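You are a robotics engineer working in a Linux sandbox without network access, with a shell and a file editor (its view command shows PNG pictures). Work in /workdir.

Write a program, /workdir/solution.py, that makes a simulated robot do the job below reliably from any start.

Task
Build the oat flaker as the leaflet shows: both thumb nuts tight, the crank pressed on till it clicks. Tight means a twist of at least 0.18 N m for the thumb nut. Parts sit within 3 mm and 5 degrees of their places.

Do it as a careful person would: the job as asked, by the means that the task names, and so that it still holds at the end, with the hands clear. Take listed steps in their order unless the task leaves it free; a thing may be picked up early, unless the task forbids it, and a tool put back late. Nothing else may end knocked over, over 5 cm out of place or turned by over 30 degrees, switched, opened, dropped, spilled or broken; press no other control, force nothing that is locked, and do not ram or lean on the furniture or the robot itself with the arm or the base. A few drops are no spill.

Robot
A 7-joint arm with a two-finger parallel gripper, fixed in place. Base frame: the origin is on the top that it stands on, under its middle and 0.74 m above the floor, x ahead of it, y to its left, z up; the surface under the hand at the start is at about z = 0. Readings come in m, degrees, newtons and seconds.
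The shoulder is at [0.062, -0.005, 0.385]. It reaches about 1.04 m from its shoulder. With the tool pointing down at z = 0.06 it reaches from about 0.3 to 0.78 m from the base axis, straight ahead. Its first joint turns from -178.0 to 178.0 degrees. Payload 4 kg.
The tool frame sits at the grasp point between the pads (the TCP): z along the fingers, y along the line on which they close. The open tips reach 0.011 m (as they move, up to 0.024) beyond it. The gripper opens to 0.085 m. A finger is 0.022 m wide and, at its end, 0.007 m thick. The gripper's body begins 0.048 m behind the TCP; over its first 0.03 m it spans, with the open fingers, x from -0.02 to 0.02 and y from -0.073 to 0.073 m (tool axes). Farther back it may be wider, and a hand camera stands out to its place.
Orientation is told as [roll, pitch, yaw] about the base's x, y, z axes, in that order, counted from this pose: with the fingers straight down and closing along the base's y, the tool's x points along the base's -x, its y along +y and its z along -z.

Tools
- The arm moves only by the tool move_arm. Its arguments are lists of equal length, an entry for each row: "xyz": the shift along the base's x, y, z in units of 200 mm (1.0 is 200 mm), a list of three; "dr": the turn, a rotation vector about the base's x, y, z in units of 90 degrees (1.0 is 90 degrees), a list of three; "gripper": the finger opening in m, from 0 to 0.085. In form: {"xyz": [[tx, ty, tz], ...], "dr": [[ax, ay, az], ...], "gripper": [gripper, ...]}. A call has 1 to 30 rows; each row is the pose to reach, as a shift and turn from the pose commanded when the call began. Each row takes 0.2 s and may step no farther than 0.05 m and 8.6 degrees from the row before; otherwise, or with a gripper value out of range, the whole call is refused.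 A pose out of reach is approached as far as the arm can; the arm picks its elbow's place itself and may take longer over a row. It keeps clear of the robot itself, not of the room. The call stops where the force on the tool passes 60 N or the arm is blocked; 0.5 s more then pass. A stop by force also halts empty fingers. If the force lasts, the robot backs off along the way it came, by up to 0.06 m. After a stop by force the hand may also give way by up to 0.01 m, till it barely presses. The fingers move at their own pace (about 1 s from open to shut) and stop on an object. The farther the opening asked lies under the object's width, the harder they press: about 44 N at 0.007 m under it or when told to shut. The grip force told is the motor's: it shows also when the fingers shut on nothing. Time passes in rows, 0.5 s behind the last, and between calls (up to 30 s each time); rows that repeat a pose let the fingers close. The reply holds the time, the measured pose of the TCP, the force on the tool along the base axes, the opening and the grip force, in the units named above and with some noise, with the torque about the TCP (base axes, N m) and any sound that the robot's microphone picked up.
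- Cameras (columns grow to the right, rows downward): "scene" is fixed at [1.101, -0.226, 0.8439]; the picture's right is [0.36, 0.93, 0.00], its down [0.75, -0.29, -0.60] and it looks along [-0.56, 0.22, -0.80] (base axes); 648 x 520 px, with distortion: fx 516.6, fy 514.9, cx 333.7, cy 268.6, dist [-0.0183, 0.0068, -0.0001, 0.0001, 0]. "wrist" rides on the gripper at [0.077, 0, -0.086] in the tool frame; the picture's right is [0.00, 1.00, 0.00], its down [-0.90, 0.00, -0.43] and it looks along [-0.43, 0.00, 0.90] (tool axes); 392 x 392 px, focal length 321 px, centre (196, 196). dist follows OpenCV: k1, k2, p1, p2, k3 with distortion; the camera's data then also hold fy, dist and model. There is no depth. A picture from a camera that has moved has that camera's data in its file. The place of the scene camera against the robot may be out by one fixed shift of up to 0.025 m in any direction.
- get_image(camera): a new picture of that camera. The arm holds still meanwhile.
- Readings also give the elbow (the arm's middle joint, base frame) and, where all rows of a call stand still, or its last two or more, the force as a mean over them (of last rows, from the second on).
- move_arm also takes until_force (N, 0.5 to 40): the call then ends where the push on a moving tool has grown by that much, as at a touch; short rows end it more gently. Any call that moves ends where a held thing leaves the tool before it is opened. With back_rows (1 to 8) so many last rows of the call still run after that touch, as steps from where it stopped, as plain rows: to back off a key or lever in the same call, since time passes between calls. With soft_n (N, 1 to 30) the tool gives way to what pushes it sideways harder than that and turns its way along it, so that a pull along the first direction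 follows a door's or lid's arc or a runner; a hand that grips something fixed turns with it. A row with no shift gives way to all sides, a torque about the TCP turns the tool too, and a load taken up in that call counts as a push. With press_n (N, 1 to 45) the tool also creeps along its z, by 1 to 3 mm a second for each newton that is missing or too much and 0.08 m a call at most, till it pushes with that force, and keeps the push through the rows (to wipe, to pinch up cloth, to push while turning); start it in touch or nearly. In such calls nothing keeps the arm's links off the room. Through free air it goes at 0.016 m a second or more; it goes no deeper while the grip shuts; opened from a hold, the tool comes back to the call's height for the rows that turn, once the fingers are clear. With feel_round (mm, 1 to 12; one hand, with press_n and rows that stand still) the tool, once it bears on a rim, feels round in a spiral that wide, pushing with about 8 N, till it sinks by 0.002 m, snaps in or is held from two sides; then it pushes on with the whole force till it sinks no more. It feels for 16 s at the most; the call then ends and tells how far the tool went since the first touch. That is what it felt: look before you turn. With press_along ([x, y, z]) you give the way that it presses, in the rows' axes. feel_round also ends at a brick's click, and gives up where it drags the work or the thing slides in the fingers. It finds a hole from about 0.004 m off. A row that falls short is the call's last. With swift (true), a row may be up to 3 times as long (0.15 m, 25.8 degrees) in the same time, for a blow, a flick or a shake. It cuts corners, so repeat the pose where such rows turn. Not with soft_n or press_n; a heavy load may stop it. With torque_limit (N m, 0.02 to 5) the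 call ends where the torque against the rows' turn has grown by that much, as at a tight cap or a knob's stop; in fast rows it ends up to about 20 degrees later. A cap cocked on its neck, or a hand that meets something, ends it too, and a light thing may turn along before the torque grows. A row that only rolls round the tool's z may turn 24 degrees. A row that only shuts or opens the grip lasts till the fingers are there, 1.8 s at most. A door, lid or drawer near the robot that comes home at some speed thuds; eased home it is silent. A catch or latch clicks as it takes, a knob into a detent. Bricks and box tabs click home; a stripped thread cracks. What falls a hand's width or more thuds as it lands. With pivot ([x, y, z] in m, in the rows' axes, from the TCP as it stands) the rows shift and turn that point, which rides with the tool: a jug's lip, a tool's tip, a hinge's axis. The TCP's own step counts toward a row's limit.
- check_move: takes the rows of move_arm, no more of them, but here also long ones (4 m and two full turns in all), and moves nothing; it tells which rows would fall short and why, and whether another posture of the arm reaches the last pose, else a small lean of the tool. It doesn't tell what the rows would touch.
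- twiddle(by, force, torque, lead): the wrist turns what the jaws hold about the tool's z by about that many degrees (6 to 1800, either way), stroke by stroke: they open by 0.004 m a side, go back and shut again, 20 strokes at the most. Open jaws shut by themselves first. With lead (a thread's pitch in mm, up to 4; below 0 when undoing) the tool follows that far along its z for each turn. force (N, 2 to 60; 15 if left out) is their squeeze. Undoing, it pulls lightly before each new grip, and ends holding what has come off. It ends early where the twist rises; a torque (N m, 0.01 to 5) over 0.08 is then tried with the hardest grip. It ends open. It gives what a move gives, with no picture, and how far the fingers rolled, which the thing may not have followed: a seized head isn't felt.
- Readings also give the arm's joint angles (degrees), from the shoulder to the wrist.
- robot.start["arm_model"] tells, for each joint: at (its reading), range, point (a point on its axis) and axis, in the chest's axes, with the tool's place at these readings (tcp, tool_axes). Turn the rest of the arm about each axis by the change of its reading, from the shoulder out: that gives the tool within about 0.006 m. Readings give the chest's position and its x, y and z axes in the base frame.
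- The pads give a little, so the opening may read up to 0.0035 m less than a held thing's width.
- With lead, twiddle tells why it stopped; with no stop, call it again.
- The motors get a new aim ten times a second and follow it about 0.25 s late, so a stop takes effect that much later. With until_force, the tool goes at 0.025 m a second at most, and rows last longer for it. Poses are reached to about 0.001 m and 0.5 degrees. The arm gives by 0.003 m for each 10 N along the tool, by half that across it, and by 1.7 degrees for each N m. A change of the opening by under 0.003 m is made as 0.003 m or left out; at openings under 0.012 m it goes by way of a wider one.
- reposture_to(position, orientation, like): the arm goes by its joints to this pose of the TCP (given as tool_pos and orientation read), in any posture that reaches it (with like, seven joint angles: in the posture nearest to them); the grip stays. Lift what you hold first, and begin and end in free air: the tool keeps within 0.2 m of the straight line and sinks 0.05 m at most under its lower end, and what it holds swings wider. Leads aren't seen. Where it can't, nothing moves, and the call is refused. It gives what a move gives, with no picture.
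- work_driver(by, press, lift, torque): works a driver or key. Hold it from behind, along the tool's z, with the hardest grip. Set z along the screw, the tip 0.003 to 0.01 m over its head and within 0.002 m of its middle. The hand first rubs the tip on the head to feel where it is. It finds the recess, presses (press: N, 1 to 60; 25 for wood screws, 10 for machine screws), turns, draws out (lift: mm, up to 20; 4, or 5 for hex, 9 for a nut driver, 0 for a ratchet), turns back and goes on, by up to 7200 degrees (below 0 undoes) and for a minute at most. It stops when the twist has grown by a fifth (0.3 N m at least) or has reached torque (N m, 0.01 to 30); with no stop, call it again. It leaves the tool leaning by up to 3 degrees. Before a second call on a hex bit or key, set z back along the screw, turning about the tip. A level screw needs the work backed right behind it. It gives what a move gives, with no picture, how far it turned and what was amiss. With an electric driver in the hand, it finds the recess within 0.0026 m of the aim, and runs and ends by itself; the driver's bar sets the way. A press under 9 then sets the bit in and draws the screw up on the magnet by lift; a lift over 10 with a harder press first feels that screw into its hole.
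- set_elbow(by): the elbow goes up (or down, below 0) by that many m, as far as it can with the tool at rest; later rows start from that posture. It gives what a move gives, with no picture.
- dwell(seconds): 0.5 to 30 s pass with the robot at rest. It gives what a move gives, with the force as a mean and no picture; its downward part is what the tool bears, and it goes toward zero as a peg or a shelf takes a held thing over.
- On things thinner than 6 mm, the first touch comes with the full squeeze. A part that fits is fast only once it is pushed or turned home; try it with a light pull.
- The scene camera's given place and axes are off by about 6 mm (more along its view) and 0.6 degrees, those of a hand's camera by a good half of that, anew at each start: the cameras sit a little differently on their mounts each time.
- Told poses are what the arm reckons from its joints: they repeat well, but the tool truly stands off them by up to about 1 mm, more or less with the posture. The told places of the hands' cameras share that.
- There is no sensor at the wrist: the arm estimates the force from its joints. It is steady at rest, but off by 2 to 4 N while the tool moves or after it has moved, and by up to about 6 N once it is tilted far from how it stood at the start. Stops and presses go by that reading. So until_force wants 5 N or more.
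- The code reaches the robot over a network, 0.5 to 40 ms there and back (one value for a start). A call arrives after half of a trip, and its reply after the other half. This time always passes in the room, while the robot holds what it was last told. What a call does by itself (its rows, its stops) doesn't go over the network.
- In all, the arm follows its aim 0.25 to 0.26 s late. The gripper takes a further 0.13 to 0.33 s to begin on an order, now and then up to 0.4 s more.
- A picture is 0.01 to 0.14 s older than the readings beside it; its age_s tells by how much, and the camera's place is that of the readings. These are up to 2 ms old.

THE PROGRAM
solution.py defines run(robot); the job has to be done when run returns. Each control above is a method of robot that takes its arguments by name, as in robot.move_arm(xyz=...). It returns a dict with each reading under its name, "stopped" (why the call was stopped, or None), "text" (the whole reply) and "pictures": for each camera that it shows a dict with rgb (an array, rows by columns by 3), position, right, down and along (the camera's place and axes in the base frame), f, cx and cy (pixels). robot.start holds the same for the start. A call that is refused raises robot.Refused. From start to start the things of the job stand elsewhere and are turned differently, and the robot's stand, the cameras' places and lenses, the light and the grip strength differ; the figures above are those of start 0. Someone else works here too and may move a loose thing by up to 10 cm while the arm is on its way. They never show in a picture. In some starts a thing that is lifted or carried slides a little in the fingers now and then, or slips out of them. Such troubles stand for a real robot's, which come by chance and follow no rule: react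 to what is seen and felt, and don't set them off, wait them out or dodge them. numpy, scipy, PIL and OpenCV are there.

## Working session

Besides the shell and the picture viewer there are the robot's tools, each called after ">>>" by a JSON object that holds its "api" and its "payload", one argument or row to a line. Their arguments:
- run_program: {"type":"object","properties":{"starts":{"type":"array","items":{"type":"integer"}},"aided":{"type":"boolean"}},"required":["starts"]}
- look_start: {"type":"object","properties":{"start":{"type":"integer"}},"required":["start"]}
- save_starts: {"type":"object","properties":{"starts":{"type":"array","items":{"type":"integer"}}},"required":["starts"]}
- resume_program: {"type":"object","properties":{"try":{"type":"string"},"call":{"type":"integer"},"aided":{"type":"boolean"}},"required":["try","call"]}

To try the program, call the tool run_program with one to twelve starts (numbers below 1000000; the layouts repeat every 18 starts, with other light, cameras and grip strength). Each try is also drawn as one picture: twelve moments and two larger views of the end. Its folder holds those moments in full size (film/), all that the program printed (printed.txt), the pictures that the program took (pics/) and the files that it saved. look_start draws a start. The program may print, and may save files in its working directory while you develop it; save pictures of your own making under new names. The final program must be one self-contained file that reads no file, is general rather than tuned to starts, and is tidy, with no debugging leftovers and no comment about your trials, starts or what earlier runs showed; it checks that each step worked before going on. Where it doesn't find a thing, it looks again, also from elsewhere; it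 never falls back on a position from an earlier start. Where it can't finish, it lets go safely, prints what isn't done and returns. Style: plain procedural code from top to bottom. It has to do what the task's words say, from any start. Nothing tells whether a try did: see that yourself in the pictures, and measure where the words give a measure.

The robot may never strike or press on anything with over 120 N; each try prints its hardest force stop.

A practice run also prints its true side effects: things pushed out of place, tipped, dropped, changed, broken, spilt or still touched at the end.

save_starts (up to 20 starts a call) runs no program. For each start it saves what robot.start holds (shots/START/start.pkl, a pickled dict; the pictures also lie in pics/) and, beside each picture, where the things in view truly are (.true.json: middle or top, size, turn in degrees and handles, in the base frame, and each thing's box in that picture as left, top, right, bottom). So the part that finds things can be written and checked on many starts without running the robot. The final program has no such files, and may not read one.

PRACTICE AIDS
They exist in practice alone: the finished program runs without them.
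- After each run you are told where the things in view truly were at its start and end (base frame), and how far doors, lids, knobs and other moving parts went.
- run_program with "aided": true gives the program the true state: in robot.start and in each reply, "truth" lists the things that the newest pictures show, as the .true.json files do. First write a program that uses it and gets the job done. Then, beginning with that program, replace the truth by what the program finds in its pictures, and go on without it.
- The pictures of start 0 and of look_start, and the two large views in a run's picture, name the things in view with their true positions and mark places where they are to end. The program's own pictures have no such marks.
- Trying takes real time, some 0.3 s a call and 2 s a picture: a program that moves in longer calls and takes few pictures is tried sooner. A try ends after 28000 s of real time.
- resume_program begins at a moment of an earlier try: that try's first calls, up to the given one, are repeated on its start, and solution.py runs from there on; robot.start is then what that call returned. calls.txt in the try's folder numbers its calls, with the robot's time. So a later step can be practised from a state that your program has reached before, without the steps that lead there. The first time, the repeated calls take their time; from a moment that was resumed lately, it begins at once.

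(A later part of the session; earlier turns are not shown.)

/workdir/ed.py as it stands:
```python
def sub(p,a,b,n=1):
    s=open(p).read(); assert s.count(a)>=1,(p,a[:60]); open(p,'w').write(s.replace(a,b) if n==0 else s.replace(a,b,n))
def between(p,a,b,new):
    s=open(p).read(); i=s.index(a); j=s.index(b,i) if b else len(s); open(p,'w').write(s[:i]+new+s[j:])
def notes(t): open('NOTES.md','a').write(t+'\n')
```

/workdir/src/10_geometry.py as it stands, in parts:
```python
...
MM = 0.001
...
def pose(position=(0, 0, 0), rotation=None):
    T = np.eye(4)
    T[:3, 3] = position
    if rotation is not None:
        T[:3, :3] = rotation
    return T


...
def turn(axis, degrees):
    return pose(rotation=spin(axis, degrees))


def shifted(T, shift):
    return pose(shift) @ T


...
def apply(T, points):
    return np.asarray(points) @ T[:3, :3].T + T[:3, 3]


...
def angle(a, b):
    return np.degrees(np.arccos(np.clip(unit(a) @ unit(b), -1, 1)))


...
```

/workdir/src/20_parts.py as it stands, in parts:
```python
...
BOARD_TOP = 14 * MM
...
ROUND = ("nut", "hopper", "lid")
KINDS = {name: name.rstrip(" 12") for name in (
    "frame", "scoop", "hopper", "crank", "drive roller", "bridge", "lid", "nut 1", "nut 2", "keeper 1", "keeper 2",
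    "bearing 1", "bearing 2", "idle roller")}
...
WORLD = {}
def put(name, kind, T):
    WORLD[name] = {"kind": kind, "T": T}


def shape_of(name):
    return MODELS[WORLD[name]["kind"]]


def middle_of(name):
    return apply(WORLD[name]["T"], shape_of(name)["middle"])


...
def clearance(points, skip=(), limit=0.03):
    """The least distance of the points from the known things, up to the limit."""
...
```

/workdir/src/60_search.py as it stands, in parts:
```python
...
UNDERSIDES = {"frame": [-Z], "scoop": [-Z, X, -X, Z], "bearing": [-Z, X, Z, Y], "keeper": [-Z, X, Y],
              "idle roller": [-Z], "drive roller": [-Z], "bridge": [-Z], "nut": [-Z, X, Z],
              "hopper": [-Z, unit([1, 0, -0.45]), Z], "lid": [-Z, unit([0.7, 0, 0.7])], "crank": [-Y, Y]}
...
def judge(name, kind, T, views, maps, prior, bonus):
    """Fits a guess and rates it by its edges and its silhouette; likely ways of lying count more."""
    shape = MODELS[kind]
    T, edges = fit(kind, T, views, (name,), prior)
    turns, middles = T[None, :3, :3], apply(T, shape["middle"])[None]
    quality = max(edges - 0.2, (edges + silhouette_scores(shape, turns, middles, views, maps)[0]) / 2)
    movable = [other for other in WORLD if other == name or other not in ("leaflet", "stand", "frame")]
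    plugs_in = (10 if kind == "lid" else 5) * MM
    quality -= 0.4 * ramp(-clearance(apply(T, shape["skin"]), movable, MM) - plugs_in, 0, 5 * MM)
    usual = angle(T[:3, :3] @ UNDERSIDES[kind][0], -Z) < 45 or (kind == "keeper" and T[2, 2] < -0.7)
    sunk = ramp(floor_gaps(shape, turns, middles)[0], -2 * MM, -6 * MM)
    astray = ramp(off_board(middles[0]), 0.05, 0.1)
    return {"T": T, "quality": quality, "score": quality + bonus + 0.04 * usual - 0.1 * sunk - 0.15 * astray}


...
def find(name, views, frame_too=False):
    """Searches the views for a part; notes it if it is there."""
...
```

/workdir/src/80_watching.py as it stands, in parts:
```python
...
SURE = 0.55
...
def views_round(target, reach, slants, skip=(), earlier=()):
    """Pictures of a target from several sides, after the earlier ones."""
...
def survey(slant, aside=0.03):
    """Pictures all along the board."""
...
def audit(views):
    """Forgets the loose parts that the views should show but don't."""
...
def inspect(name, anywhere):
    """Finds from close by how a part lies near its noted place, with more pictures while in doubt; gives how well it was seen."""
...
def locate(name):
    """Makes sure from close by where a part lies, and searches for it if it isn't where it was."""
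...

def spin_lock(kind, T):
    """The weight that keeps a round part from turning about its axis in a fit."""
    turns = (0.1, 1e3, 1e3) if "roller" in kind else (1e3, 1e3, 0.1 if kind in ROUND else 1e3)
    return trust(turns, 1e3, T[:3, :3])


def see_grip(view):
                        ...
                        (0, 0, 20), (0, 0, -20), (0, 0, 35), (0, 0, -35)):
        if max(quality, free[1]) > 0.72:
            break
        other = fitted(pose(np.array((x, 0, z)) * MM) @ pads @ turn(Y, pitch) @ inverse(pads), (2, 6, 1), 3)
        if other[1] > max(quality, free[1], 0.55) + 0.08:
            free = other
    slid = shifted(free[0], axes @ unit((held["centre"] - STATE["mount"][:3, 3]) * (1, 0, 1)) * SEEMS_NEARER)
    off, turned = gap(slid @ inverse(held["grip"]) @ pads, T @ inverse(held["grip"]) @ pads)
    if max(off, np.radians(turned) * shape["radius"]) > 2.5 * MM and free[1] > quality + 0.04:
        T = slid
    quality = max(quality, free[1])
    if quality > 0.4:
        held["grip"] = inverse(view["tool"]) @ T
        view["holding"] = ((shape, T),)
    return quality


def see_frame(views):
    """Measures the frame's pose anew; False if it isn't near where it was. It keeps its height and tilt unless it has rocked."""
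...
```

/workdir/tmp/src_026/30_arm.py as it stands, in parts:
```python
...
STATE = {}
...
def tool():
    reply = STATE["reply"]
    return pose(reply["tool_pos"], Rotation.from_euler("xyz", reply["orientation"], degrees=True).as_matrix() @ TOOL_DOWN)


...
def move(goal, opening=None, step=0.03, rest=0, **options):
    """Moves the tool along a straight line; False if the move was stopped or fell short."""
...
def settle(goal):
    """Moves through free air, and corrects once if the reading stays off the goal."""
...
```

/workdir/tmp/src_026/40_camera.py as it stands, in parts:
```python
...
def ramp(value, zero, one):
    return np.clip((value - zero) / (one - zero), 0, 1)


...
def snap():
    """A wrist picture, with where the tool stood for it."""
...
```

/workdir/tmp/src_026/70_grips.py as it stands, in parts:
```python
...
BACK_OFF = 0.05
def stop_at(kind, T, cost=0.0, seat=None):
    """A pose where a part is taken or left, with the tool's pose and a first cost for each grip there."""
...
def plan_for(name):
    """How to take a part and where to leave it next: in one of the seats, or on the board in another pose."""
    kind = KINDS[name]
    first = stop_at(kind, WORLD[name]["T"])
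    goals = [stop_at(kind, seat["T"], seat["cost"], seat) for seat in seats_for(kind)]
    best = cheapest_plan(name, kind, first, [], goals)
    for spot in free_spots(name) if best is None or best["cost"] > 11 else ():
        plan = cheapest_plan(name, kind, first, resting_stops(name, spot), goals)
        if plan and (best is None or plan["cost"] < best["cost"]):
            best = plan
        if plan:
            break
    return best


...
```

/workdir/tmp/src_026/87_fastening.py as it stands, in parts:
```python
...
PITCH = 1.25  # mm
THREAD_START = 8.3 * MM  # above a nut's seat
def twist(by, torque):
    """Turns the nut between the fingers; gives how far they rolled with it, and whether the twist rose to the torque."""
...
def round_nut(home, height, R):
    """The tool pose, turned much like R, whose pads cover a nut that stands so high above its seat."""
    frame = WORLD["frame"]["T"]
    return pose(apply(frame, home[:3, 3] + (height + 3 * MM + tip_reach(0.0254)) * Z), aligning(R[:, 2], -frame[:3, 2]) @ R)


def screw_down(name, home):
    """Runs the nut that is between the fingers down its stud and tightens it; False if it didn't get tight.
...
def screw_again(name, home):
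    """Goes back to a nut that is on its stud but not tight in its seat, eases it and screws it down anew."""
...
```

```bash
cd /workdir && cat src/86_nudging.py src/87_fastening.py src/90_main.py; cat dev_log.py
```

```text
# ---------------------------------------------------------------- pushing things with the finger tips

def tips_at(point, R, opening, towards):
    """The tool pose at which the finger tips, where they stand out farthest in a direction, are at a point."""
    half = opening / 2 + 7.5 * MM
    corners = np.array([(x, y, tip_reach(opening)) for x in (-0.011, 0.011) for y in (-half, half)]) @ R.T
    ahead = corners @ towards
    return pose(point - corners[ahead > ahead.max() - MM].mean(0), R)


def can_follow(tools, opening, skip):
    """Whether the hand can go through the tool poses without touching anything but what is skipped."""
    path = np.concatenate([line(a, b, 0.01) for a, b in zip(tools, tools[1:])])
    q, ok = postures(path[0])
    return ok[0] and line_reachable(path, q[0]) and hand_clearance(path, opening, skip) > 1.5 * MM


def steady_frame():
    """Shoves the frame a little further onto the board if it stands so far over the edge that a push would tip it.

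    That is done only while it is light, for with the rollers in it would take the board along."""
    frame, board = WORLD["frame"]["T"], WORLD["board"]["T"]
    across = apply(inverse(board), frame[:3, 3])[1]
    if abs(across) < 0.086 or len(STATE["seated"]) > 3 or STATE["shoves"] > 2:
        return
    inward = -np.sign(across) * board[:3, 1]
    side = min((0.07 * X, -0.07 * X, 0.06 * Y, -0.06 * Y), key=lambda side: frame[:3, :3] @ unit(side) @ inward)
    push, skin = -unit(frame[:3, :3] @ side * (1, 1, 0)), apply(frame, MODELS["frame"]["skin"])
    far = min((abs(across) - 0.056) / (push @ inward), 0.039 - gap(frame, STATE["frame at start"])[0])
    while far > 0 and clearance(skin + np.linspace(0.3, 1, 4)[:, None, None] * far * push, FLOOR + ("frame",)) < 4 * MM:
        far -= 4 * MM
    for high, lean, opening, facing in itertools.product((3, 5), (18, 12, 25, 6), (0.07, 0.03), (-1, 1)) if far > 0.015 else ():
        R = spin(np.cross(push, Z), lean) @ np.c_[facing * push, facing * np.cross(-Z, push), -Z]
        touch = tips_at(np.r_[apply(frame, side)[:2], BOARD_TOP + high * MM], R, opening, push - 0.5 * Z)
        above, ready, end = [shifted(touch, shift) for shift in (0.06 * Z - 0.012 * push, -0.012 * push, far * push)]
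        if (can_follow([above, ready, shifted(touch, -4 * MM * push)], opening, ())
                and can_follow([touch, end], opening, ("frame",)) and travel(above, opening)):
            for _ in range(3 if feel(ready, 4 * MM) < 3 * MM else 0):
                if feel(end, 3 * MM, 22) < 4 * MM or STATE["reply"].get("stopped"):
                    break
            moved = max(0, (tool()[:3, 3] - touch[:3, 3]) @ push)
            move(ready)
            move(above)
            STATE["shoves"] += 1
            put("frame", "frame", pose(frame[:3, 3] + moved * push, aligning(frame[:3, 2], Z) @ frame[:3, :3]))
            if not measure_frame():
                locate_frame()
            return


def drags(name):
    """The shifts that would bring a part into more room or nearer without running it into anything, the best first.

    They keep away from the ends of the table and from its edge opposite the leaflet."""
    skin = apply(WORLD[name]["T"], shape_of(name)["skin"])
    skip = (name, "table") + ("board",) * bool(skin[:, 2].min() > BOARD_TOP - 3 * MM)
    least = min(clearance(skin, skip), 2 * MM) - MM
    back = inverse(WORLD["board"]["T"])
    leaflet_side = np.sign(apply(back, middle_of("leaflet"))[1])
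    options = []
    for a, far in itertools.product(range(0, 360, 15), (0.02, 0.04, 0.08, 0.12)):
        shift = far * heading(a)
        middle = middle_of(name) + shift
        if clearance(skin + np.arange(0.005, far + MM, 0.005)[:, None, None] * heading(a), skip) > least:
            u, v, _ = apply(back, middle)
            reach = np.linalg.norm((middle - STATE["arm"]["point"][1])[:2])
            merit = clearance(skin + shift, skip) - 0.03 * far - max(0, reach - 0.68, 0.3 - reach)
            merit -= 3 * max(0, abs(u) - 0.47, -leaflet_side * v - 0.16, leaflet_side * v - 0.24)
            options.append((merit + RANDOM.uniform(0, 3 * MM), shift))
    return [shift for _, shift in sorted(options, key=lambda option: -option[0])]


def drag(name):
    """Draws a part that no grip reaches into more room, under the shut finger tips; False if it can't be reached."""
    skin, middle = apply(WORLD[name]["T"], shape_of(name)["skin"]), middle_of(name)
    top = skin[np.argmax(skin[:, 2] - 0.4 * np.linalg.norm((skin - middle)[:, :2], axis=1))]
    top = skin[(skin[:, 2] > top[2] - MM) & (np.linalg.norm(skin - top, axis=1) < 0.012)].mean(0)
    leans = [spin(np.cross(middle, Z), tilt) for tilt in (0, 15, 25, 35)]
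    for shift, lean, yaw in itertools.product(drags(name)[:10], leans, range(0, 360, 15)):
        touch = tips_at(top + 2.5 * MM * unit(shift), lean @ spin(Z, yaw) @ TOOL_DOWN, 0, -Z)
        above = shifted(touch, 0.05 * Z)
        if (can_follow([above, touch, shifted(touch, shift)], 0, (name,))
                and can_follow([above, shifted(touch, 4 * MM * Z)], 0, ()) and travel(above, 0)):
            feel(shifted(touch, -3 * MM * Z), 3 * MM, 5)
            move(STATE["aim"], rest=3, press_n=8, press_along=(-Z).tolist())
            move(shifted(STATE["aim"], shift), step=3 * MM, press_n=8, press_along=(-Z).tolist())
            move(shifted(tool(), 0.05 * Z), step=0.012)
            put(name, KINDS[name], shifted(WORLD[name]["T"], 0.9 * shift))
            return True
    return False


# ---------------------------------------------------------------- the thumb nuts and the crank

PITCH = 1.25  # mm
THREAD_START = 8.3 * MM  # above a nut's seat


def twist(by, torque):
    """Turns the nut between the fingers; gives how far they rolled with it, and whether the twist rose to the torque."""
    reply = STATE["robot"].twiddle(by=by, force=15, torque=torque, lead=PITCH if by > 0 else -PITCH)
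    note(reply)
    STATE["opening"] = max(width(), 0.038)
    if width() < 0.035:
        fingers(0.038)
    why = str(reply.get("stopped"))
    return reply.get("fingers rolled", 0) * ("nothing" not in why), "rose to the torque" in why


def round_nut(home, height, R):
    """The tool pose, turned much like R, whose pads cover a nut that stands so high above its seat."""
    frame = WORLD["frame"]["T"]
    return pose(apply(frame, home[:3, 3] + (height + 3 * MM + tip_reach(0.0254)) * Z), aligning(R[:, 2], -frame[:3, 2]) @ R)


def screw_down(name, home):
    """Runs the nut that is between the fingers down its stud and tightens it; False if it didn't get tight.

    The strokes may drag the frame along, so the hand is centred on the stud anew between them."""
    STATE["held"], turned = None, 0

    def strokes(by, torque):
        nonlocal turned
        rolled, rose = twist(by, torque)
        turned += rolled
        height = max(0, THREAD_START - turned / 360 * PITCH * MM)
        put(name, "nut", WORLD["frame"]["T"] @ shifted(home, height * Z))
        see_frame([snap()])
        settle(round_nut(home, height, tool()[:3, :3]))
        return rolled, rose

    for by in (120, 360, 600, 600, 600, 540, 360):
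        rolled, rose = strokes(by, 0.24)
        if rose or rolled < by / 2:
            break
    tight = (rose or rolled > 0) and any(strokes(40, torque)[1] for torque in (0.34, 0.26, 0.21, 0.19))
    move(tool() @ pose(-BACK_OFF * Z), step=0.012)
    return tight


def screw_again(name, home):
    """Goes back to a nut that is on its stud but not tight in its seat, eases it and screws it down anew."""
    height = np.clip(apply(inverse(WORLD["frame"]["T"]), WORLD[name]["T"][:3, 3])[2] - home[2, 3], 0, THREAD_START)
    tools = np.array([round_nut(home, height, spin(Z, yaw) @ TOOL_DOWN) for yaw in range(0, 360, 30)])
    q, ok = postures(tools)
    goal = tools[np.argmin(np.abs(q[:, 6]) + 10 * ~ok)]
    if not travel(goal @ pose(-BACK_OFF * Z), 0.042) or feel(goal, 4 * MM, 8) > 2 * MM:
        return False
    twist(-200, 0.6)
    return screw_down(name, home)


def press_on():
    """Pushes the held crank along the shaft until it clicks; False if it isn't even on the shaft.

    After the click the roller is eased back to the middle of its end play."""
    along = -WORLD["frame"]["T"][:3, 0]
    for push in (7, 11):
        feel(shifted(tool(), 9 * MM * along), 1.5 * MM, push)
        if STATE["clicked"]:
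            move(shifted(tool(), -2 * MM * along))
            return True
    here = shifted(tool(), -MM * along)
    move(here)
    borne = feel(shifted(here, -6 * MM * Z), 1.5 * MM, 6) > 2 * MM
    move(here)
    return borne and holding()


def push_home(home):
    """Pushes with the finger tips on the hub of the crank that hangs on the shaft; False if it didn't go home."""
    frame = WORLD["frame"]["T"]
    put("crank", "crank", frame @ home)
    STATE["clicked"] = False
    for yaw, lean in itertools.product((180, 0), (0, 15, 30)):
        R = spin(Y, lean) @ spin(Z, yaw) @ TOOL_DOWN
        goal = frame @ pose(home[:3, 3] + (0.033, 0, -0.007) - tip_reach(0) * R[:, 2], R)
        ready = shifted(goal, 0.028 * frame[:3, 0])
        if postures([goal, ready])[1].all() and travel(shifted(ready, 0.04 * Z), 0):
            feel(ready, 4 * MM)
            left = feel(shifted(goal, -8 * MM * frame[:3, 0]), 2 * MM, 8)
            if not STATE["clicked"]:
                left = feel(shifted(goal, -8 * MM * frame[:3, 0]), MM, 8)
            move(ready, step=0.012)
            move(shifted(ready, 0.05 * Z))
            return STATE["clicked"] or 2 * MM < left < 9 * MM
    return False


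def threaded_on(name):
    """The seat of a nut that is on its stud, or of the crank when it is on the shaft; else None."""
    at = apply(inverse(WORLD["frame"]["T"]), WORLD[name]["T"][:3, 3])
    axis = {"nut": Z, "crank": X}.get(KINDS[name])
    for home in free_homes(KINDS[name]) if axis is not None else ():
        off = at - home[:3, 3]
        if np.linalg.norm(np.cross(off, axis)) < 4 * MM and -7 * MM < off @ axis < 13 * MM:
            return home
    return None


# ---------------------------------------------------------------- the job

ORDER = ["scoop", "bearing 1", "bearing 2", "idle roller", "drive roller", "keeper 1", "keeper 2", "bridge",
         "nut 1", "nut 2", "hopper", "lid", "crank"]


def transfer(name, plan):
    """Takes a part to a better place on the board, or into its seat; gives the seat if it was made fast there."""
    kind, stop = KINDS[name], plan["leave"]
    if not take(name, plan):
        STATE["failed"].append(plan["take"]["tool"])
        return None
    if stop["seat"] is None:
        if not set_down(stop):
            STATE["failed"].append(stop["tool"])
            put_aside()
        return None
    home = stop["seat"]["home"]
    if kind != "crank":
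        home = home @ inverse(stop["seat"]["T"]) @ stop["part"]
    if not bring_to_seat(stop) or kind == "crank" and not press_on():
        STATE["failed"].append(stop["tool"])
        lost_at_seat = not holding() and gap(stop["tool"], tool())[0] < 0.07
        back_out(stop)
        put_aside()
        locate_frame()
        if not lost_at_seat:
            return None
        fast = kind not in ("nut", "crank")
    elif kind == "nut":
        fast = screw_down(name, home)
    else:
        let_go(stop["opening"])
        fast = kind != "crank" or STATE["clicked"] or push_home(home)
    put(name, kind, WORLD["frame"]["T"] @ home)
    if not fast:
        locate_frame()
        put(name, kind, WORLD["frame"]["T"] @ home)
    return home if fast else None


def install(name):
    """Gets one part from wherever it lies into its seat."""
    for _ in range(14):
        steady_frame()
        follow_board()
        if not locate(name):
            raise Stuck(f"the {KINDS[name]} was not found")
        home = threaded_on(name)
        if home is not None:
            fast = push_home(home) if name == "crank" else screw_again(name, home)
        else:
            plan = plan_for(name)
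            if plan is None:
                drag(name)
                continue
            home = transfer(name, plan)
            fast = home is not None
        if fast and check_seat(name, home):
            return
    raise Stuck(f"the {KINDS[name]} could not be brought into its seat")


def run(robot):
    connect(robot)
    try:
        take_stock()
        for name in ORDER:
            install(name)
        print("The oat flaker is built.")
    except (Stuck, robot.Refused) as reason:
        print(f"Stopped: {reason}. Not fitted:", ", ".join(name for name in ORDER if name not in STATE["seated"]))
        if STATE["held"]:
            put_aside()
    feel(shifted(tool(), 0.05 * Z), 5 * MM)


import pickle, time, base64, zlib
_LOG = open('log.txt', 'w', buffering=1); _N = [0]; _D = [0]
STOP_AFTER = None
RESUME = None
def log(*a): print(f"{STATE.get('reply', {}).get('time_s', 0):.0f}s #{_N[0]}", *a, file=_LOG)
def f1(v): return '[' + ' '.join(f'{x:.1f}' for x in np.ravel(v)) + ']'
def d6(A, B, axes=np.eye(3)):
    d = difference(A, B); return f"turn{f1(np.degrees(d[:3] @ axes))} shift{f1(1e3 * d[3:] @ axes)}"
_USUAL = ('text', 'time_s', 'tool_pos', 'orientation', 'contact_force', 'mean force', 'wrist_torque', 'width', 'gripper_force', 'joint angles', 'elbow', 'chest position', 'chest axes', 'pictures', 'truth', 'taken')
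class Spy:
    def __init__(s, r): s.r = r; s.start = r.start; s.Refused = r.Refused
    def __getattr__(s, n):
        def call(**k):
            _N[0] += 1; before = tool() if 'reply' in STATE else None
            try: out = getattr(s.r, n)(**k)
            except s.r.Refused as e: _N[0] -= 1; log('REFUSED', n, str(e)[:40], f1(np.degrees(joints())), f1(k.get('like', [])), f1(1e3 * tool()[:3, 3]), f1(1e3 * np.array(k.get('position', [])))); raise
            other = {a: b for a, b in out.items() if not a.startswith(('stopped', 'joints allow')) and a not in _USUAL}
            if n not in ('move_arm', 'get_image', 'reposture_to'): log('  ', n, k, str(out.get('stopped'))[:70], other, 'w', out.get('width'), 'tq', out.get('wrist_torque'))
            elif out.get('stopped') or other or 'short' in out['text'] or 'press_n' in k:
                log('  ', n, 'stopped:', str(out.get('stopped'))[:62], 'F', out.get('contact_force'), 'w', out.get('width'), other)
            if 'press_n' in k or n == 'twiddle': log('     moved (tool axes)', d6(pose(out['tool_pos'], Rotation.from_euler('xyz', out['orientation'], degrees=True).as_matrix() @ TOOL_DOWN), before, before[:3, :3]))
            if n == 'get_image': STATE['last picture'] = out['pictures'][k['camera']]
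            if 'truth' in out: STATE['truth'] = out['truth']
            return out
        return call
def _save(view, tag, extra=()):
    K = 2
    im = cv2.resize(np.clip(view['rgb'], 0, 255).astype(np.uint8), None, fx=K, fy=K, interpolation=cv2.INTER_CUBIC)
    items = [(n, MODELS[t['kind']], t['T'], (255, 0, 255)) for n, t in WORLD.items() if n in KINDS] + [('h', s, T, (0, 255, 0)) for s, T in view['holding']]
    for name, sh, T, col in items:
        idx, c = outline(sh, T, view, (name, id(sh)) if name == 'h' else (name,))
        for u in (pixels(view, apply(T, sh['point'][idx])) + 0.5) * K - 0.5: cv2.circle(im, tuple(int(round(x)) for x in u), 1, col, -1)
    _D[0] += 1; cv2.imwrite(f'd{_N[0]:04d}_{_D[0] % 10}_{tag}.jpg', im[:, :, ::-1], [1, 85])
def _wrap(name, after):
    inner = globals()[name]
    def outer(*a, **k):
        ctx = {'grip': STATE.get('held') and STATE['held']['grip'], 'frame': WORLD.get('frame', {}).get('T'), 't': time.process_time(), 'W': {n: t['T'] for n, t in WORLD.items()}}
        out = inner(*a, **k); after(out, ctx, *a, **k); return out
    globals()[name] = outer
_TRUE = {'frame': 'flaker frame', 'scoop': 'flake scoop', 'bearing': 'bearing bar', 'keeper': 'keeper bar', 'bridge': 'bridge plate', 'lid': 'hopper lid', 'nut': 'thumb nut', 'crank': 'crank handle'}
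def _err(kind, T, axes=np.eye(3)):
    ts = [np.array(t['centre']) for t in STATE.get('truth', ()) if t['name'] == _TRUE.get(kind, kind)]
    m = apply(T, (BARE_FRAME if kind == 'frame' else MODELS[kind])['middle'])
    if not ts: return ''
    t = min((t for t in STATE['truth'] if t['name'] == _TRUE.get(kind, kind)), key=lambda t: np.linalg.norm(t['centre'] - m))
    return 'ERR' + f1(1e3 * (m - t['centre']) @ axes) + f" tilt {angle(T[:3, 0 if kind == 'crank' or 'roller' in kind else 2], Z):.0f}/{t['tilt']}" 
_wrap('see_grip', lambda q, c, v: (log(f"   grip q={q:.2f}", d6(STATE['held']['grip'], c['grip']), _err(STATE['held']['kind'], v['tool'] @ STATE['held']['grip'], v['tool'][:3, :3])), _save(v, 'grip')))
_wrap('see_frame', lambda ok, c, vs: (log('   frame', ok, d6(WORLD['frame']['T'], c['frame'], c['frame'][:3, :3]), _err('frame', WORLD['frame']['T'], vs[-1]['tool'][:3, :3])), len(vs) > 1 or _save(vs[-1], 'frame')))
_wrap('views_round', lambda vs, c, *a, **k: STATE.update({'last views': vs}))
_wrap('recognise', lambda r, c, n, *a, **k: STATE.get('stocked') and log(f"   recognise {n} q={r['quality']:.2f}", (f1(1e3 * apply(r['T'], MODELS[KINDS[n]]['middle'])), f"up {f1(r['T'][2, :3] * 10)}") if r['T'] is not None else ''))
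_wrap('which_way_round', lambda r, c, n, T, vs: log(f"   way round margin {r[1]:.2f} views {len(vs)} turned {gap(r[0], T)[1]:.0f} up {f1(r[0][2, :3] * 10)}"))
_wrap('locate', lambda ok, c, n: log('  locate', n, ok, d6(WORLD[n]['T'], c['W'][n]) if n in WORLD and n in c['W'] else '', _err(KINDS[n], WORLD[n]['T']) if n in WORLD else ''))
_wrap('plan_for', lambda p, c, n: log('  plan', n, p and f"cost {p['cost']:.1f} x{p['transfers']} w{p['hold']['width'] * 1e3:.0f} G{f1(1e3 * inverse(p['hold']['grip'])[:3, 3])} dir{f1(10 * p['hold']['grip'][2, :3])} tilts {angle(p['take']['tool'][:3, 2], -Z):.0f},{angle(p['leave']['tool'][:3, 2], -Z):.0f} open {p['take']['opening'] * 1e3:.0f}", f"{time.process_time() - c['t']:.0f}s"))
_wrap('take', lambda ok, c, n, p: log('  take', n, ok, 'w', width(), 'F', STATE['reply']['gripper_force']))
_wrap('travel', lambda ok, c, *a, **k: ok or log('   travel failed'))
_wrap('feel', lambda left, c, *a, **k: log(f"   feel left {left * 1e3:.1f} F", f1(force())))
for _n in ('set_down', 'put_aside', 'bring_to_seat', 'let_go'): _wrap(_n, lambda ok, c, *a, _n=_n, **k: log('  ' + _n, ok))
def _seat(ok, c, n, home):
    T = STATE['seated'][n]['T'] if ok else inverse(WORLD['frame']['T']) @ WORLD[n]['T'] if n in WORLD and 'frame' in WORLD else home
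    log('  check_seat', n, ok, d6(T, home), STATE.pop('seat fit', ''), _err(KINDS[n], WORLD['frame']['T'] @ T) if 'frame' in WORLD else '')
    for v in STATE['last views']: _save(v, 'seat')
_wrap('check_seat', _seat)
_wrap('join', lambda r, c, n, home, T: n in c['W'] and STATE.update({'seat fit': 'seen ' + d6(inverse(WORLD['frame']['T']) @ c['W'][n], home)}))
def _stock(ok, c):
    STATE['stocked'] = True
    log('stock', ok, 'mount', d6(STATE['mount'], STATE['told mount']), 'missing', [n for n in KINDS if n not in WORLD])
_wrap('take_stock', _stock)
_snap = snap
def snap():
    v = _snap()
    with open('snaps.pkl', 'ab') as f:
        pickle.dump({'n': _N[0], 'pic': STATE['last picture'], 'tool': v['tool'], 'opening': v['opening'], 'held': STATE['held'] and dict(STATE['held']), 'mount': STATE['mount'],
                     'told mount': STATE['told mount'], 'world': {n: dict(t) for n, t in WORLD.items()}, 'seated': dict(STATE['seated'])}, f)
    return v
class TooMany(Exception): pass
_TRIES = [0]; MAX_TRIES = 10
_locate = locate
def locate(name):
    _TRIES[0] += name != 'frame'
    if _TRIES[0] > MAX_TRIES: raise TooMany
    return _locate(name)
_install, _run, _take_stock, _connect = install, run, take_stock, connect
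def _checkpoint(tag):
    keep = {k: v for k, v in STATE.items() if k not in ('robot', 'reply', 'truth', 'last picture', 'last views')}
    pickle.dump((keep, dict(WORLD), {k: v for k, v in STATE['reply'].items() if k != 'pictures'}), open(f"ck_{_N[0]:04d}_{tag.replace(' ', '')}.pkl", 'wb'))
def install(name):
    if name in STATE['seated']: return True
    _checkpoint(name); log('INSTALL', name)
    _TRIES[0] = 0
    try: _install(name)
    except (TooMany, Stuck) as e: log('FAILED', name, repr(e)); raise Stuck('dev: ' + repr(e))
    log('INSTALLED', name)
    if name == STOP_AFTER or name == 'crank': _checkpoint('end')
    if name == STOP_AFTER: raise Stuck('dev stop')
def _restore(robot):
    n, (keep, world, reply) = pickle.loads(zlib.decompress(base64.b64decode(RESUME)))
    _N[0] = n; STATE.clear(); STATE.update(keep, robot=robot, reply=reply); WORLD.clear(); WORLD.update(world)
    STATE.setdefault('failed', []); STATE.setdefault('clicked', False); STATE.setdefault('shoves', 0); STATE.setdefault('stops', 0); STATE.setdefault('frame at start', WORLD['frame']['T']); STATE.setdefault('frame at survey', WORLD['frame']['T'])
    for name, part in list(STATE['seated'].items()): join(name, part['home'], part['T'] if abs(part['T'][2, 3] - part['home'][2, 3]) < 1e-6 else part['home'])
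def run(robot):
    global take_stock, connect
    if RESUME: connect, take_stock = _restore, lambda: True
    _run(Spy(robot))
for _n in ('screw_down', 'screw_again', 'press_on', 'push_home', 'drag', 'measure_frame', 'locate_frame'): _wrap(_n, lambda ok, c, *a, _n=_n, **k: log('  ' + _n, ok))
_wrap('find_board', lambda r, c, vs: STATE.get('stocked') and log('  board', d6(WORLD['board']['T'], c['W']['board'])))
```

```bash
cd /workdir && grep -n "twiddle\|screw_\|INSTALL nut\|check_seat nut" runs/026_start50/log.txt | cut -c1-230 | head -50; ls runs/026_start50 | grep -v jpg | head -40
```

```text
214:588s #331 INSTALL nut 1
235:625s #360    twiddle {'by': 120, 'force': 15, 'torque': 0.24, 'lead': 1.25} None {'fingers rolled': 120.0, 'strokes': 2} w 0.0386 tq [0.38, 0.0, 0.0]
238:634s #364    twiddle {'by': 360, 'force': 15, 'torque': 0.24, 'lead': 1.25} None {'fingers rolled': 360.0, 'strokes': 3} w 0.0386 tq [0.27, -0.02, 0.0]
241:669s #368    twiddle {'by': 600, 'force': 15, 'torque': 0.24, 'lead': 1.25} None {'fingers rolled': 600.0, 'strokes': 4} w 0.0386 tq [0.15, -0.09, 0.03]
244:717s #371    twiddle {'by': 600, 'force': 15, 'torque': 0.24, 'lead': 1.25} None {'fingers rolled': 600.0, 'strokes': 5} w 0.0386 tq [0.36, 0.03, -0.06]
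247:775s #374    twiddle {'by': 600, 'force': 15, 'torque': 0.24, 'lead': 1.25} the twist at the wrist rose to the torque asked for {'fingers rolled': 471.0, 'strokes': 5} w 0.0394 tq [0.31, -0.1, -0.13]
250:821s #377    twiddle {'by': 40, 'force': 15, 'torque': 0.34, 'lead': 1.25} None {'fingers rolled': 40.0, 'strokes': 2} w 0.0382 tq [0.31, -0.12, -0.11]
253:843s #381    twiddle {'by': 40, 'force': 15, 'torque': 0.26, 'lead': 1.25} None {'fingers rolled': 40.0, 'strokes': 2} w 0.0386 tq [0.22, -0.18, -0.04]
256:858s #384    twiddle {'by': 40, 'force': 15, 'torque': 0.21, 'lead': 1.25} the twist at the wrist rose to the torque asked for {'fingers rolled': 1.0, 'strokes': 2} w 0.0394 tq [0.34, -0.1, -0.02]
259:880s #387   screw_down True
261:886s #391   check_seat nut 1 True turn[0.0 0.0 0.0] shift[0.0 0.0 0.0] seen turn[0.0 1.2 0.0] shift[0.5 -0.2 -0.7] ERR[-0.5 -0.6 0.6] tilt 0/0
263:886s #391 INSTALL nut 2
283:926s #417    twiddle {'by': 120, 'force': 15, 'torque': 0.24, 'lead': 1.25} None {'fingers rolled': 120.0, 'strokes': 2} w 0.0386 tq [0.13, -0.02, 0.01]
286:936s #421    twiddle {'by': 360, 'force': 15, 'torque': 0.24, 'lead': 1.25} None {'fingers rolled': 360.0, 'strokes': 4} w 0.0382 tq [0.39, -0.24, -0.02]
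289:970s #424    twiddle {'by': 600, 'force': 15, 'torque': 0.24, 'lead': 1.25} None {'fingers rolled': 600.0, 'strokes': 5} w 0.0382 tq [0.29, -0.27, 0.0]
292:1019s #428    twiddle {'by': 600, 'force': 15, 'torque': 0.24, 'lead': 1.25} None {'fingers rolled': 600.0, 'strokes': 5} w 0.0382 tq [0.03, -0.12, -0.03]
295:1078s #432    twiddle {'by': 600, 'force': 15, 'torque': 0.24, 'lead': 1.25} the twist at the wrist rose to the torque asked for {'fingers rolled': 482.0, 'strokes': 5} w 0.0382 tq [0.28, -0.15, -0.07]
298:1123s #435    twiddle {'by': 40, 'force': 15, 'torque': 0.34, 'lead': 1.25} None {'fingers rolled': 40.0, 'strokes': 1} w 0.0386 tq [0.21, 0.03, -0.05]
301:1131s #438    twiddle {'by': 40, 'force': 15, 'torque': 0.26, 'lead': 1.25} None {'fingers rolled': 40.0, 'strokes': 2} w 0.0394 tq [0.24, -0.16, -0.01]
304:1154s #442    twiddle {'by': 40, 'force': 15, 'torque': 0.21, 'lead': 1.25} None {'fingers rolled': 40.0, 'strokes': 1} w 0.0378 tq [0.23, -0.14, -0.06]
307:1162s #446    twiddle {'by': 40, 'force': 15, 'torque': 0.19, 'lead': 1.25} None {'fingers rolled': 40.0, 'strokes': 2} w 0.0394 tq [0.17, -0.06, -0.05]
310:1186s #449   screw_down False
317:1208s #462    twiddle {'by': -200, 'force': 15, 'torque': 0.6, 'lead': -1.25} None {'fingers rolled': -200.0, 'strokes': 2} w 0.0382 tq [0.49, -0.03, 0.01]
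319:1220s #463    twiddle {'by': 120, 'force': 15, 'torque': 0.24, 'lead': 1.25} None {'fingers rolled': 120.0, 'strokes': 2} w 0.0382 tq [0.14, -0.21, 0.04]
322:1230s #467    twiddle {'by': 360, 'force': 15, 'torque': 0.24, 'lead': 1.25} the grip shut on nothing {'fingers rolled': 0.0, 'strokes': 0} w 0.0 tq [0.21, -0.03, 0.04]
325:1237s #472   screw_down False
326:1237s #472   screw_again False
337:1262s #484    twiddle {'by': -200, 'force': 15, 'torque': 0.6, 'lead': -1.25} None {'fingers rolled': -200.0, 'strokes': 2} w 0.0386 tq [0.2, -0.14, -0.02]
339:1274s #485    twiddle {'by': 120, 'force': 15, 'torque': 0.24, 'lead': 1.25} None {'fingers rolled': 120.0, 'strokes': 2} w 0.0386 tq [0.34, 0.0, 0.01]
342:1284s #488    twiddle {'by': 360, 'force': 15, 'torque': 0.24, 'lead': 1.25} the grip shut on nothing {'fingers rolled': 0.0, 'strokes': 0} w 0.0 tq [0.3, -0.02, 0.05]
345:1289s #492   screw_down False
346:1289s #492   screw_again False
calls.txt
ck_0025_scoop.pkl
ck_0074_bearing1.pkl
ck_0104_bearing2.pkl
ck_0152_idleroller.pkl
ck_0183_driveroller.pkl
ck_0212_keeper1.pkl
ck_0258_keeper2.pkl
ck_0298_bridge.pkl
ck_0331_nut1.pkl
ck_0391_nut2.pkl
film
film.png
log.txt
pics
printed.txt
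snaps.pkl
solution.py
```

```bash
cd /workdir && cat ed.py dev.py build.py | cut -c1-220; cat t32.py t17.py
```

```text
def sub(p,a,b,n=1):
    s=open(p).read(); assert s.count(a)>=1,(p,a[:60]); open(p,'w').write(s.replace(a,b) if n==0 else s.replace(a,b,n))
def between(p,a,b,new):
    s=open(p).read(); i=s.index(a); j=s.index(b,i) if b else len(s); open(p,'w').write(s[:i]+new+s[j:])
def notes(t): open('NOTES.md','a').write(t+'\n')
import os,glob,pickle,json,time
os.environ['OMP_NUM_THREADS']='1'; os.environ['OPENBLAS_NUM_THREADS']='1'
for _f in sorted(glob.glob('/workdir/src/*.py')): exec(compile(open(_f).read(),_f,'exec'))
class FakeRobot:
    def __init__(s,start): s.start=start
def truth_of(i):
    t={}
    for j in (i%18,i%18+18):
        for c in ('scene','wrist'):
            for k,x in enumerate(json.load(open(f'/workdir/shots/{j}/pics/000_{c}.true.json'))['things']):
                if not any(y['name']==x['name'] and np.abs(np.array(y['centre'])-x['centre']).max()<0.004 for y in t.values()): t[len(t)]=x
    if i%18==8: t[99]=dict(name='flaker board',centre=[0.468,0.1,0.011],yaw=44,tilt=0)
    return list(t.values())
def data_of(i):
    f={0:'009_start18',12:'009_start30'}.get(i, f'010_start{i}' if i<9 else f'011_start{i}')
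    d=pickle.load(open(f'/workdir/runs/{f}/data.pkl','rb'))
    for v in d['survey']+d['frame']+[v for _,vs in d['close'] for v in vs]:
        if v: v['rgb']=v['rgb'].astype(np.float32); v['tone']=16*np.sqrt(v['rgb']+10); v['holding']=()
    connect(FakeRobot(d['start'])); STATE['mount']=STATE['told mount']=d['mount']
    put('board','board',d['board'])
    for v in d['survey']+d['frame']+[v for _,vs in d['close'] for v in vs]: sort_colours(v)
    return d
def tile(ims,n,path):
    ims=[np.clip(i,0,255).astype(np.uint8) for i in ims]
    while len(ims)%n: ims.append(ims[0]*0)
    cv2.imwrite(path,np.vstack([np.hstack(ims[i:i+n]) for i in range(0,len(ims),n)])[:,:,::-1])

KIND={'flaker frame':'frame','flake scoop':'scoop','bearing bar':'bearing','keeper bar':'keeper','drive roller':'drive roller','idle roller':'idle roller','bridge plate':'bridge','hopper':'hopper','hopper lid':'lid','thu
def truth_pose(t):
    k=KIND[t['name']]; R=spin(Z,t['yaw'])
    if k=='crank': R=R@spin(Z,-90)@spin(X,90)
    if 'roller' in k: R=R@spin(Z,90)
    if k=='board': return pose((*t['centre'][:2],0),R)
    return pose(np.array(t['centre'])-R@MODELS[k]['middle'],R)
def draw(view,things=None,K=1,skipself=True):
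    im=cv2.resize(np.clip(view['rgb'],0,255).astype(np.uint8),None,fx=K,fy=K,interpolation=cv2.INTER_CUBIC)
    for name,th in (things or WORLD).items():
        if th['kind'] in ('table','stand','rest','cradle'): continue
        sh=MODELS[th['kind']]; idx,c=outline(sh,th['T'],view,(name,id(sh)))
        for u in (pixels(view,apply(th['T'],sh['point'][idx]))+0.5)*K-0.5: cv2.circle(im,tuple(int(round(x)) for x in u),0 if K<2 else 1,(255,0,255),-1)
    return im

def classes(v):
    C=np.array([(255,120,0),(255,255,0),(0,200,0),(255,0,0),(200,200,200),(0,80,80),(200,0,200),(20,40,110)],float)
    return np.einsum('chw,ck->hwk',v['colours'].reshape(8,392,392),C).clip(0,255)

def snaps_of(run):
    out=[]
    with open(f'/workdir/runs/{run}/snaps.pkl','rb') as f:
        while True:
            try: out.append(pickle.load(f))
            except EOFError: return out
def restore(s, mount=None):
    """view and world as at that snap"""
    if 'arm' not in STATE: connect(FakeRobot(pickle.load(open('/workdir/shots/15/start.pkl','rb'))))
    WORLD.clear(); WORLD.update({n:dict(t) for n,t in s['world'].items()}); MODELS['frame']=BARE_FRAME; STATE['seated']={}
    for n,p in s['seated'].items(): join(n,p['home'],p['T'])
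    STATE.update(held=s['held'] and dict(s['held']),mount=s['mount'] if mount is None else mount); STATE['told mount']=s['told mount']
    v=view_of(s['pic']); v.update(tool=s['tool'],opening=s['opening'],holding=())
    if s['held']: v['holding']=((MODELS[s['held']['kind']],s['tool']@s['held']['grip']),)
    sort_colours(v); return v
def f1(v): return '[' + ' '.join(f'{x:.1f}' for x in np.ravel(v)) + ']'
def at(T, w=0.03, q=None):
    q = postures(T)[0][0] if q is None else q
    STATE['reply']=dict(STATE['reply'],tool_pos=T[:3,3],orientation=Rotation.from_matrix(T[:3,:3]@TOOL_DOWN).as_euler('xyz',degrees=True),**{'joint angles':np.degrees(q)},width=w); STATE['aim']=T; return q
def from_ck(pattern):
    keep,world,reply=pickle.load(open(glob.glob(pattern)[0],'rb'))
    STATE.clear(); STATE.update(keep,reply=reply); STATE.setdefault('failed',[]); WORLD.clear(); WORLD.update(world); MODELS['frame']=BARE_FRAME
    for name,part in list(STATE['seated'].items()): join(name,part['home'],part['T'])
"""python build.py [--stop NAME] [--resume runs/X/ck_..pkl] [--extra file] [--final]"""
import sys,glob,pickle,zlib,base64,re,os
a=sys.argv[1:]; opt=lambda k: a[a.index(k)+1] if k in a else None
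s=''.join(open(f).read() for f in sorted(glob.glob('/workdir/src/*.py')))
if '--final' not in a:
    d=open('/workdir/dev_log.py').read()
    if opt('--stop'): d=d.replace('STOP_AFTER = None','STOP_AFTER = %r'%opt('--stop'))
    if opt('--resume'):
        f=glob.glob(opt('--resume'))[0]; n=int(re.search(r'ck_(\d+)',f).group(1))
        d=d.replace('RESUME = None','RESUME = %r'%base64.b64encode(zlib.compress(pickle.dumps((n,pickle.load(open(f,'rb')))))))
        print('resume',os.path.basename(os.path.dirname(f)),'call',n)
    s+=d
    if opt('--extra'): s+='\n\n'+open(opt('--extra')).read()
compile(s,'solution.py','exec'); open('/workdir/solution.py','w').write(s)
exec(open('dev.py').read())
import sys
def travel(goal,opening=None):
    r=route(goal,opening); print('  travel',f1(1e3*goal[:3,3]),'z',f1(10*goal[:3,2]),'x',f1(10*goal[:3,0]),opening,r is not None)
    if r: at(goal,opening)
    return r is not None
def move(goal,*a,**k): print('  move',f1(1e3*(goal[:3,3]-tool()[:3,3])),k.get('press_n','')); at(goal); return True
def feel(goal,*a): move(goal); return 0
def measure_frame(): return True
for pat,name in eval(sys.argv[1]):
    from_ck(pat); STATE.setdefault('shoves',0); STATE.setdefault('frame at start',WORLD['frame']['T']); t0=time.time()
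    print(pat,name,f1(1e3*middle_of(name)),f1(1e3*apply(inverse(WORLD['board']['T']),middle_of(name))),'up',f1(10*WORLD[name]['T'][2,:3]))
    for k in range(3):
        p=plan_for(name); print(p and (p['cost'],p['transfers']),time.time()-t0)
        if p: break
        print(drag(name),f1(1e3*middle_of(name)),time.time()-t0)
exec(open('dev.py').read())
def travel(goal,opening=None):
    r=route(goal,opening); print('  travel',f1(1e3*goal[:3,3]),'z',f1(10*goal[:3,2]),'x',f1(10*goal[:3,0]),opening,r is not None)
    if r: at(goal,opening)
    return r is not None
def move(goal,*a,**k): print('  move',f1(1e3*(goal[:3,3]-tool()[:3,3])),k.get('press_n','')); at(goal); return True
def feel(goal,*a): move(goal); return 0
def measure_frame(): return True
for i in (2,4,6,16):
    connect(FakeRobot(pickle.load(open(f'shots/{i}/start.pkl','rb')))); m,W=pickle.load(open(f'tmp/w{i}.pkl','rb')); WORLD.update(W); t0=time.time()
    print(i); steady_frame()
    if i in (5,13):
        for n in ORDER[:6]:
            home=seats_for(KINDS[n])[0]['home']; join(n,home,home)
        print(drag('keeper 2'),time.time()-t0); p=plan_for('keeper 2'); print(p and (p['cost'],p['transfers']),time.time()-t0)
```

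```bash
cd /workdir && cat > p1.py <<'EOF'
from ed import *
# ---- G
between('src/87_fastening.py','def screw_down(','def screw_again(','''def screw_down(name, home, height=THREAD_START):
    """Runs the nut that is between the fingers, so high on its stud, down and tightens it; False if it didn't get tight.

    The strokes may drag the frame along, so the hand is centred on the stud anew between them.
    The last stroke asks for more twist than is needed, and the fingers may slip before they give that much."""
    STATE["held"] = None

    def strokes(by, torque):
        nonlocal height
        rolled, rose = twist(by, torque)
        height = max(0, height - rolled / 360 * PITCH * MM)
        put(name, "nut", WORLD["frame"]["T"] @ shifted(home, height * Z))
        see_frame([snap()])
        settle(round_nut(home, height, tool()[:3, :3]))
        return rolled, rose

    for by in (120, 360, 600, 600, 600, 540, 360):
        rolled, rose = strokes(by, 0.24)
        if rose or rolled < by / 2:
            break
    down = rose and height < 1.7 * MM
    tight = (rose or rolled > 0) and any(strokes(40, torque)[1] or down for torque in (0.34, 0.26, 0.21, 0.19))
    move(tool() @ pose(-BACK_OFF * Z), step=0.012)
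    return tight


''')
sub('src/87_fastening.py','''    twist(-200, 0.6)
    return screw_down(name, home)''','''    twist(-200, 0.6)
    return screw_down(name, home, height + 200 / 360 * PITCH * MM)''')
# ---- H
sub('src/70_grips.py','''    kind = KINDS[name]
    first = stop_at(kind, WORLD[name]["T"])
''','''    kind, T = KINDS[name], WORLD[name]["T"]
    if kind in ROUND and abs(T[2, 2]) < 0.999:
        T = T @ turn(Z, -np.degrees(np.arctan2(T[2, 0], T[2, 1])))
    first = stop_at(kind, T)
''')
# ---- D/E
between('src/80_watching.py','def locate(','def spin_lock(','''def locate(name):
    """Makes sure from close by where a part lies, and searches for it if it isn't where it was."""
    last = STATE["lost"].pop(name, None)
    for attempt in range(7):
        if name in WORLD:
            last = middle_of(name)
            raised = apply(WORLD[name]["T"], shape_of(name)["corners"])[:, 2].min() > BOARD_TOP + 11 * MM
            if inspect(name, raised or attempt > 2) > SURE - 0.02 * attempt:
                return True
            del WORLD[name]
        if attempt == 0 and last is not None:
            views = views_round(last * (1, 1, 0), 0.38, (15, 30, 30))
        elif attempt % 3 == 1 and name != "frame":
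            views = views_round(middle_of("frame"), 0.28, (15, 45, 45, 45), ("frame",))
        else:
            views = survey(12 + 4 * attempt, 0.1 * (-1) ** attempt)
        audit(views)
        for lost in [name] + [other for other in KINDS if other != name]:
            if lost not in WORLD and lost not in STATE["seated"] and lost != (STATE["held"] or {}).get("name"):
                find(lost, views, frame_too=lost == name != "frame")
    return False


''')
sub('src/80_watching.py','> 2.5 * MM and free[1] > quality + 0.04:','> 2.5 * MM and free[1] > max(quality + 0.04, SURE):')
notes('after 026: implemented G, H, D/E wiring in locate, see_grip slide needs q>SURE')
EOF
python p1.py && python - <<'EOF'
exec(open('/workdir/dev.py').read())
for a in (5,33,170,-100):
    T=turn(Z,40)@turn(Y,80)@turn(Z,a)
    T = T @ turn(Z, -np.degrees(np.arctan2(T[2, 0], T[2, 1])))
    print(T[2,:3].round(3))
EOF
cat t35.py
```

```text
[0.    0.985 0.174]
[-0.     0.985  0.174]
[0.    0.985 0.174]
[-0.     0.985  0.174]
"""parts on the frame: found from scratch?"""
exec(open('dev.py').read())
import sys
def case(run,ns,name,truth=None):
    S=[s for s in snaps_of(run) if s['n'] in ns]
    views=[restore(s) for s in S]; t0=time.time()
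    if name in STATE['seated']:
        truth=apply(WORLD['frame']['T']@STATE['seated'][name]['T'],MODELS[KINDS[name]]['middle'])
    elif truth is None: truth=middle_of(name)
    s=dict(S[-1]); s['seated']={n:p for n,p in s['seated'].items() if n!=name}; restore(s); WORLD.pop(name,None)
    pl=likely_places(name,views,3,True)
    q=find(name,views,True)
    print(run,name,len(views),'places',[round(1e3*np.linalg.norm(p-truth)) for p in pl],f'q={q:.2f}',name in WORLD and f1(1e3*(middle_of(name)-truth)),name in WORLD and f"tilt {angle(WORLD[name]['T'][:3,2],Z):.0f}",f'{time.time()-t0:.0f}s',flush=True)
if sys.argv[1]=='a':
    for ns in ((366,368,370),(372,374,376),(378,380,382),(384,386,388),(392,394,396,398)): case('026_start40',ns,'bridge',np.array([.517,.023,.121]))
    for ns in ((565,567,569),(569,571),(573,575,577,579)): case('026_start47',ns,'lid',np.array([.587,.026,.197]))
else:
    globals()['free_homes']=lambda k: []
    for run in sys.argv[2:]:
        import re
        for l in open(f'runs/{run}/log.txt'):
            m=re.search(r'#(\d+)\s+check_seat (.*?) True',l)
            if m: n=int(m.group(1)); case(run,range(n-3,n+1),m.group(2))
```

```bash
cd /workdir && (python t35.py b 026_start53 > tmp/o1.txt 2>&1 &) ; python t35.py a; sleep 20; cat tmp/o1.txt
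```

```text
026_start40 bridge 3 places [37, 33, 100] q=0.85 [0.5 0.1 0.3] tilt 4 1s
026_start40 bridge 3 places [33, 109, 28] q=0.79 [1.8 -0.2 0.6] tilt 4 1s
026_start40 bridge 3 places [38, 30, 191] q=0.89 [1.2 -0.5 0.5] tilt 4 1s
026_start40 bridge 3 places [38, 62, 56] q=0.81 [1.6 -0.1 0.4] tilt 4 2s
026_start40 bridge 4 places [38, 43, 34] q=0.83 [1.5 -0.3 0.4] tilt 4 1s
026_start47 lid 3 places [8, 34, 64] q=0.89 [0.9 0.2 0.8] tilt 11 2s
026_start47 lid 2 places [7, 37, 120] q=0.97 [0.8 0.2 1.1] tilt 11 1s
026_start47 lid 4 places [7, 37, 161] q=0.92 [0.8 0.1 1.6] tilt 11 2s
026_start53 scoop 2 places [23, 37, 66] q=0.83 [10.7 12.0 0.3] tilt 0 3s
026_start53 bearing 1 2 places [123, 135, 20] q=0.95 [1.1 0.6 -0.1] tilt 0 2s
026_start53 bearing 2 2 places [177, 130, 96] q=0.80 [-158.5 38.5 55.3] tilt 164 2s
026_start53 idle roller 2 places [18, 26, 87] q=0.78 [0.1 -1.8 2.6] tilt 17 1s
026_start53 drive roller 2 places [33, 37, 84] q=0.84 [1.3 0.5 -0.2] tilt 13 1s
026_start53 keeper 1 2 places [33, 25, 198] q=0.74 [0.3 2.4 6.5] tilt 44 2s
026_start53 keeper 2 2 places [21, 29, 108] q=0.74 [0.5 0.7 2.0] tilt 54 3s
026_start53 bridge 2 places [40, 36, 85] q=0.89 [-0.1 0.8 -0.2] tilt 0 1s
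026_start53 nut 1 2 places [5, 27, 37] q=0.86 [0.2 -0.4 -0.5] tilt 2 3s
026_start53 nut 2 2 places [8, 25, 121] q=0.77 [0.1 -0.2 4.4] tilt 28 4s
026_start53 hopper 2 places [15, 26, 41] q=1.08 [0.5 -0.3 -0.7] tilt 0 2s
026_start53 lid 2 places [19, 14, 50] q=0.92 [0.2 -0.8 -1.4] tilt 0 1s
026_start53 crank 2 places [32, 31, 127] q=0.55 [6.3 -3.5 -1.5] tilt 17 2s
```

```bash
cd /workdir && cat > p2.py <<'EOF'
from ed import *
sub('src/60_search.py','''    usual = angle(T[:3, :3] @ UNDERSIDES''','''    quality -= 0.4 * ramp(clearance(apply(T, shape["skin"]), (name, "leaflet", "stand", "room"), 0.015), 9 * MM, 15 * MM)
    usual = angle(T[:3, :3] @ UNDERSIDES''')
sub('src/60_search.py','''    """Fits a guess and rates it by its edges and its silhouette; likely ways of lying count more."""''',
'''    """Fits a guess and rates it by its edges and its silhouette.

    Likely ways of lying count more; a pose inside a fixed thing or in mid-air counts less."""''')
EOF
python p2.py; (python t35.py b 026_start53 > tmp/o1.txt 2>&1 &) ; python t35.py b 026_start49; sleep 3; cat tmp/o1.txt | grep bear; ls runs/026_start42/ck* runs/026_start48/ck* runs/026_start52/ck* | xargs -n1 basename | tr '\n' ' '; grep -h "plan .* None" runs/02[456]*/log.txt | wc -l; grep -l "plan .* None" runs/02[456]*/log.txt
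```

```text
026_start49 scoop 2 places [23, 43, 68] q=0.82 [-9.2 -14.2 0.3] tilt 1 3s
026_start49 bearing 1 2 places [104, 123, 30] q=0.77 [-0.6 -0.5 0.8] tilt 0 9s
026_start49 bearing 2 2 places [115, 110, 175] q=0.53 [-42.4 -224.8 -66.6] tilt 153 7s
026_start49 idle roller 2 places [18, 33, 156] q=0.84 [-1.6 0.4 -0.4] tilt 23 0s
026_start49 drive roller 2 places [33, 46, 87] q=0.88 [-0.6 -0.4 0.2] tilt 4 1s
026_start49 keeper 1 2 places [33, 33, 27] q=0.87 [-0.3 -0.1 -0.5] tilt 5 2s
026_start49 keeper 2 2 places [21, 33, 138] q=0.71 [-0.4 0.1 1.2] tilt 8 2s
026_start49 bridge 2 places [40, 28, 85] q=0.92 [-0.9 -1.3 -0.5] tilt 0 1s
026_start49 nut 1 2 places [87, 57, 5] q=0.74 [1.9 -0.0 1.0] tilt 22 4s
026_start49 nut 2 2 places [45, 161, 5] q=0.74 [0.9 1.3 0.5] tilt 27 4s
026_start49 hopper 2 places [15, 26, 41] q=1.05 [-1.6 -0.6 -0.8] tilt 0 2s
026_start49 lid 2 places [18, 48, 18] q=0.94 [-2.3 -0.8 -2.2] tilt 0 1s
026_start49 crank 2 places [31, 24, 52] q=0.81 [-4.0 -0.5 -0.1] tilt 4 2s
026_start53 bearing 1 2 places [123, 135, 20] q=0.95 [1.1 0.6 -0.1] tilt 0 2s
026_start53 bearing 2 2 places [177, 130, 96] q=0.40 False False 4s
ck_0026_scoop.pkl ck_0090_bearing1.pkl ck_0120_bearing2.pkl ck_0162_idleroller.pkl ck_0192_driveroller.pkl ck_0219_keeper1.pkl ck_0023_scoop.pkl ck_0072_bearing1.pkl ck_0026_scoop.pkl ck_0113_bearing1.pkl ck_0146_bearing2.pkl ck_0179_idleroller.pkl ck_0210_driveroller.pkl ck_0242_keeper1.pkl ck_0296_keeper2.pkl ck_0334_bridge.pkl ck_0366_nut1.pkl ck_0419_nut2.pkl 24
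runs/024_start13/log.txt
runs/024_start5/log.txt
runs/025_start13/log.txt
runs/025_start5/log.txt
runs/026_start41/log.txt
runs/026_start42/log.txt
runs/026_start48/log.txt
runs/026_start49/log.txt
runs/026_start52/log.txt
```

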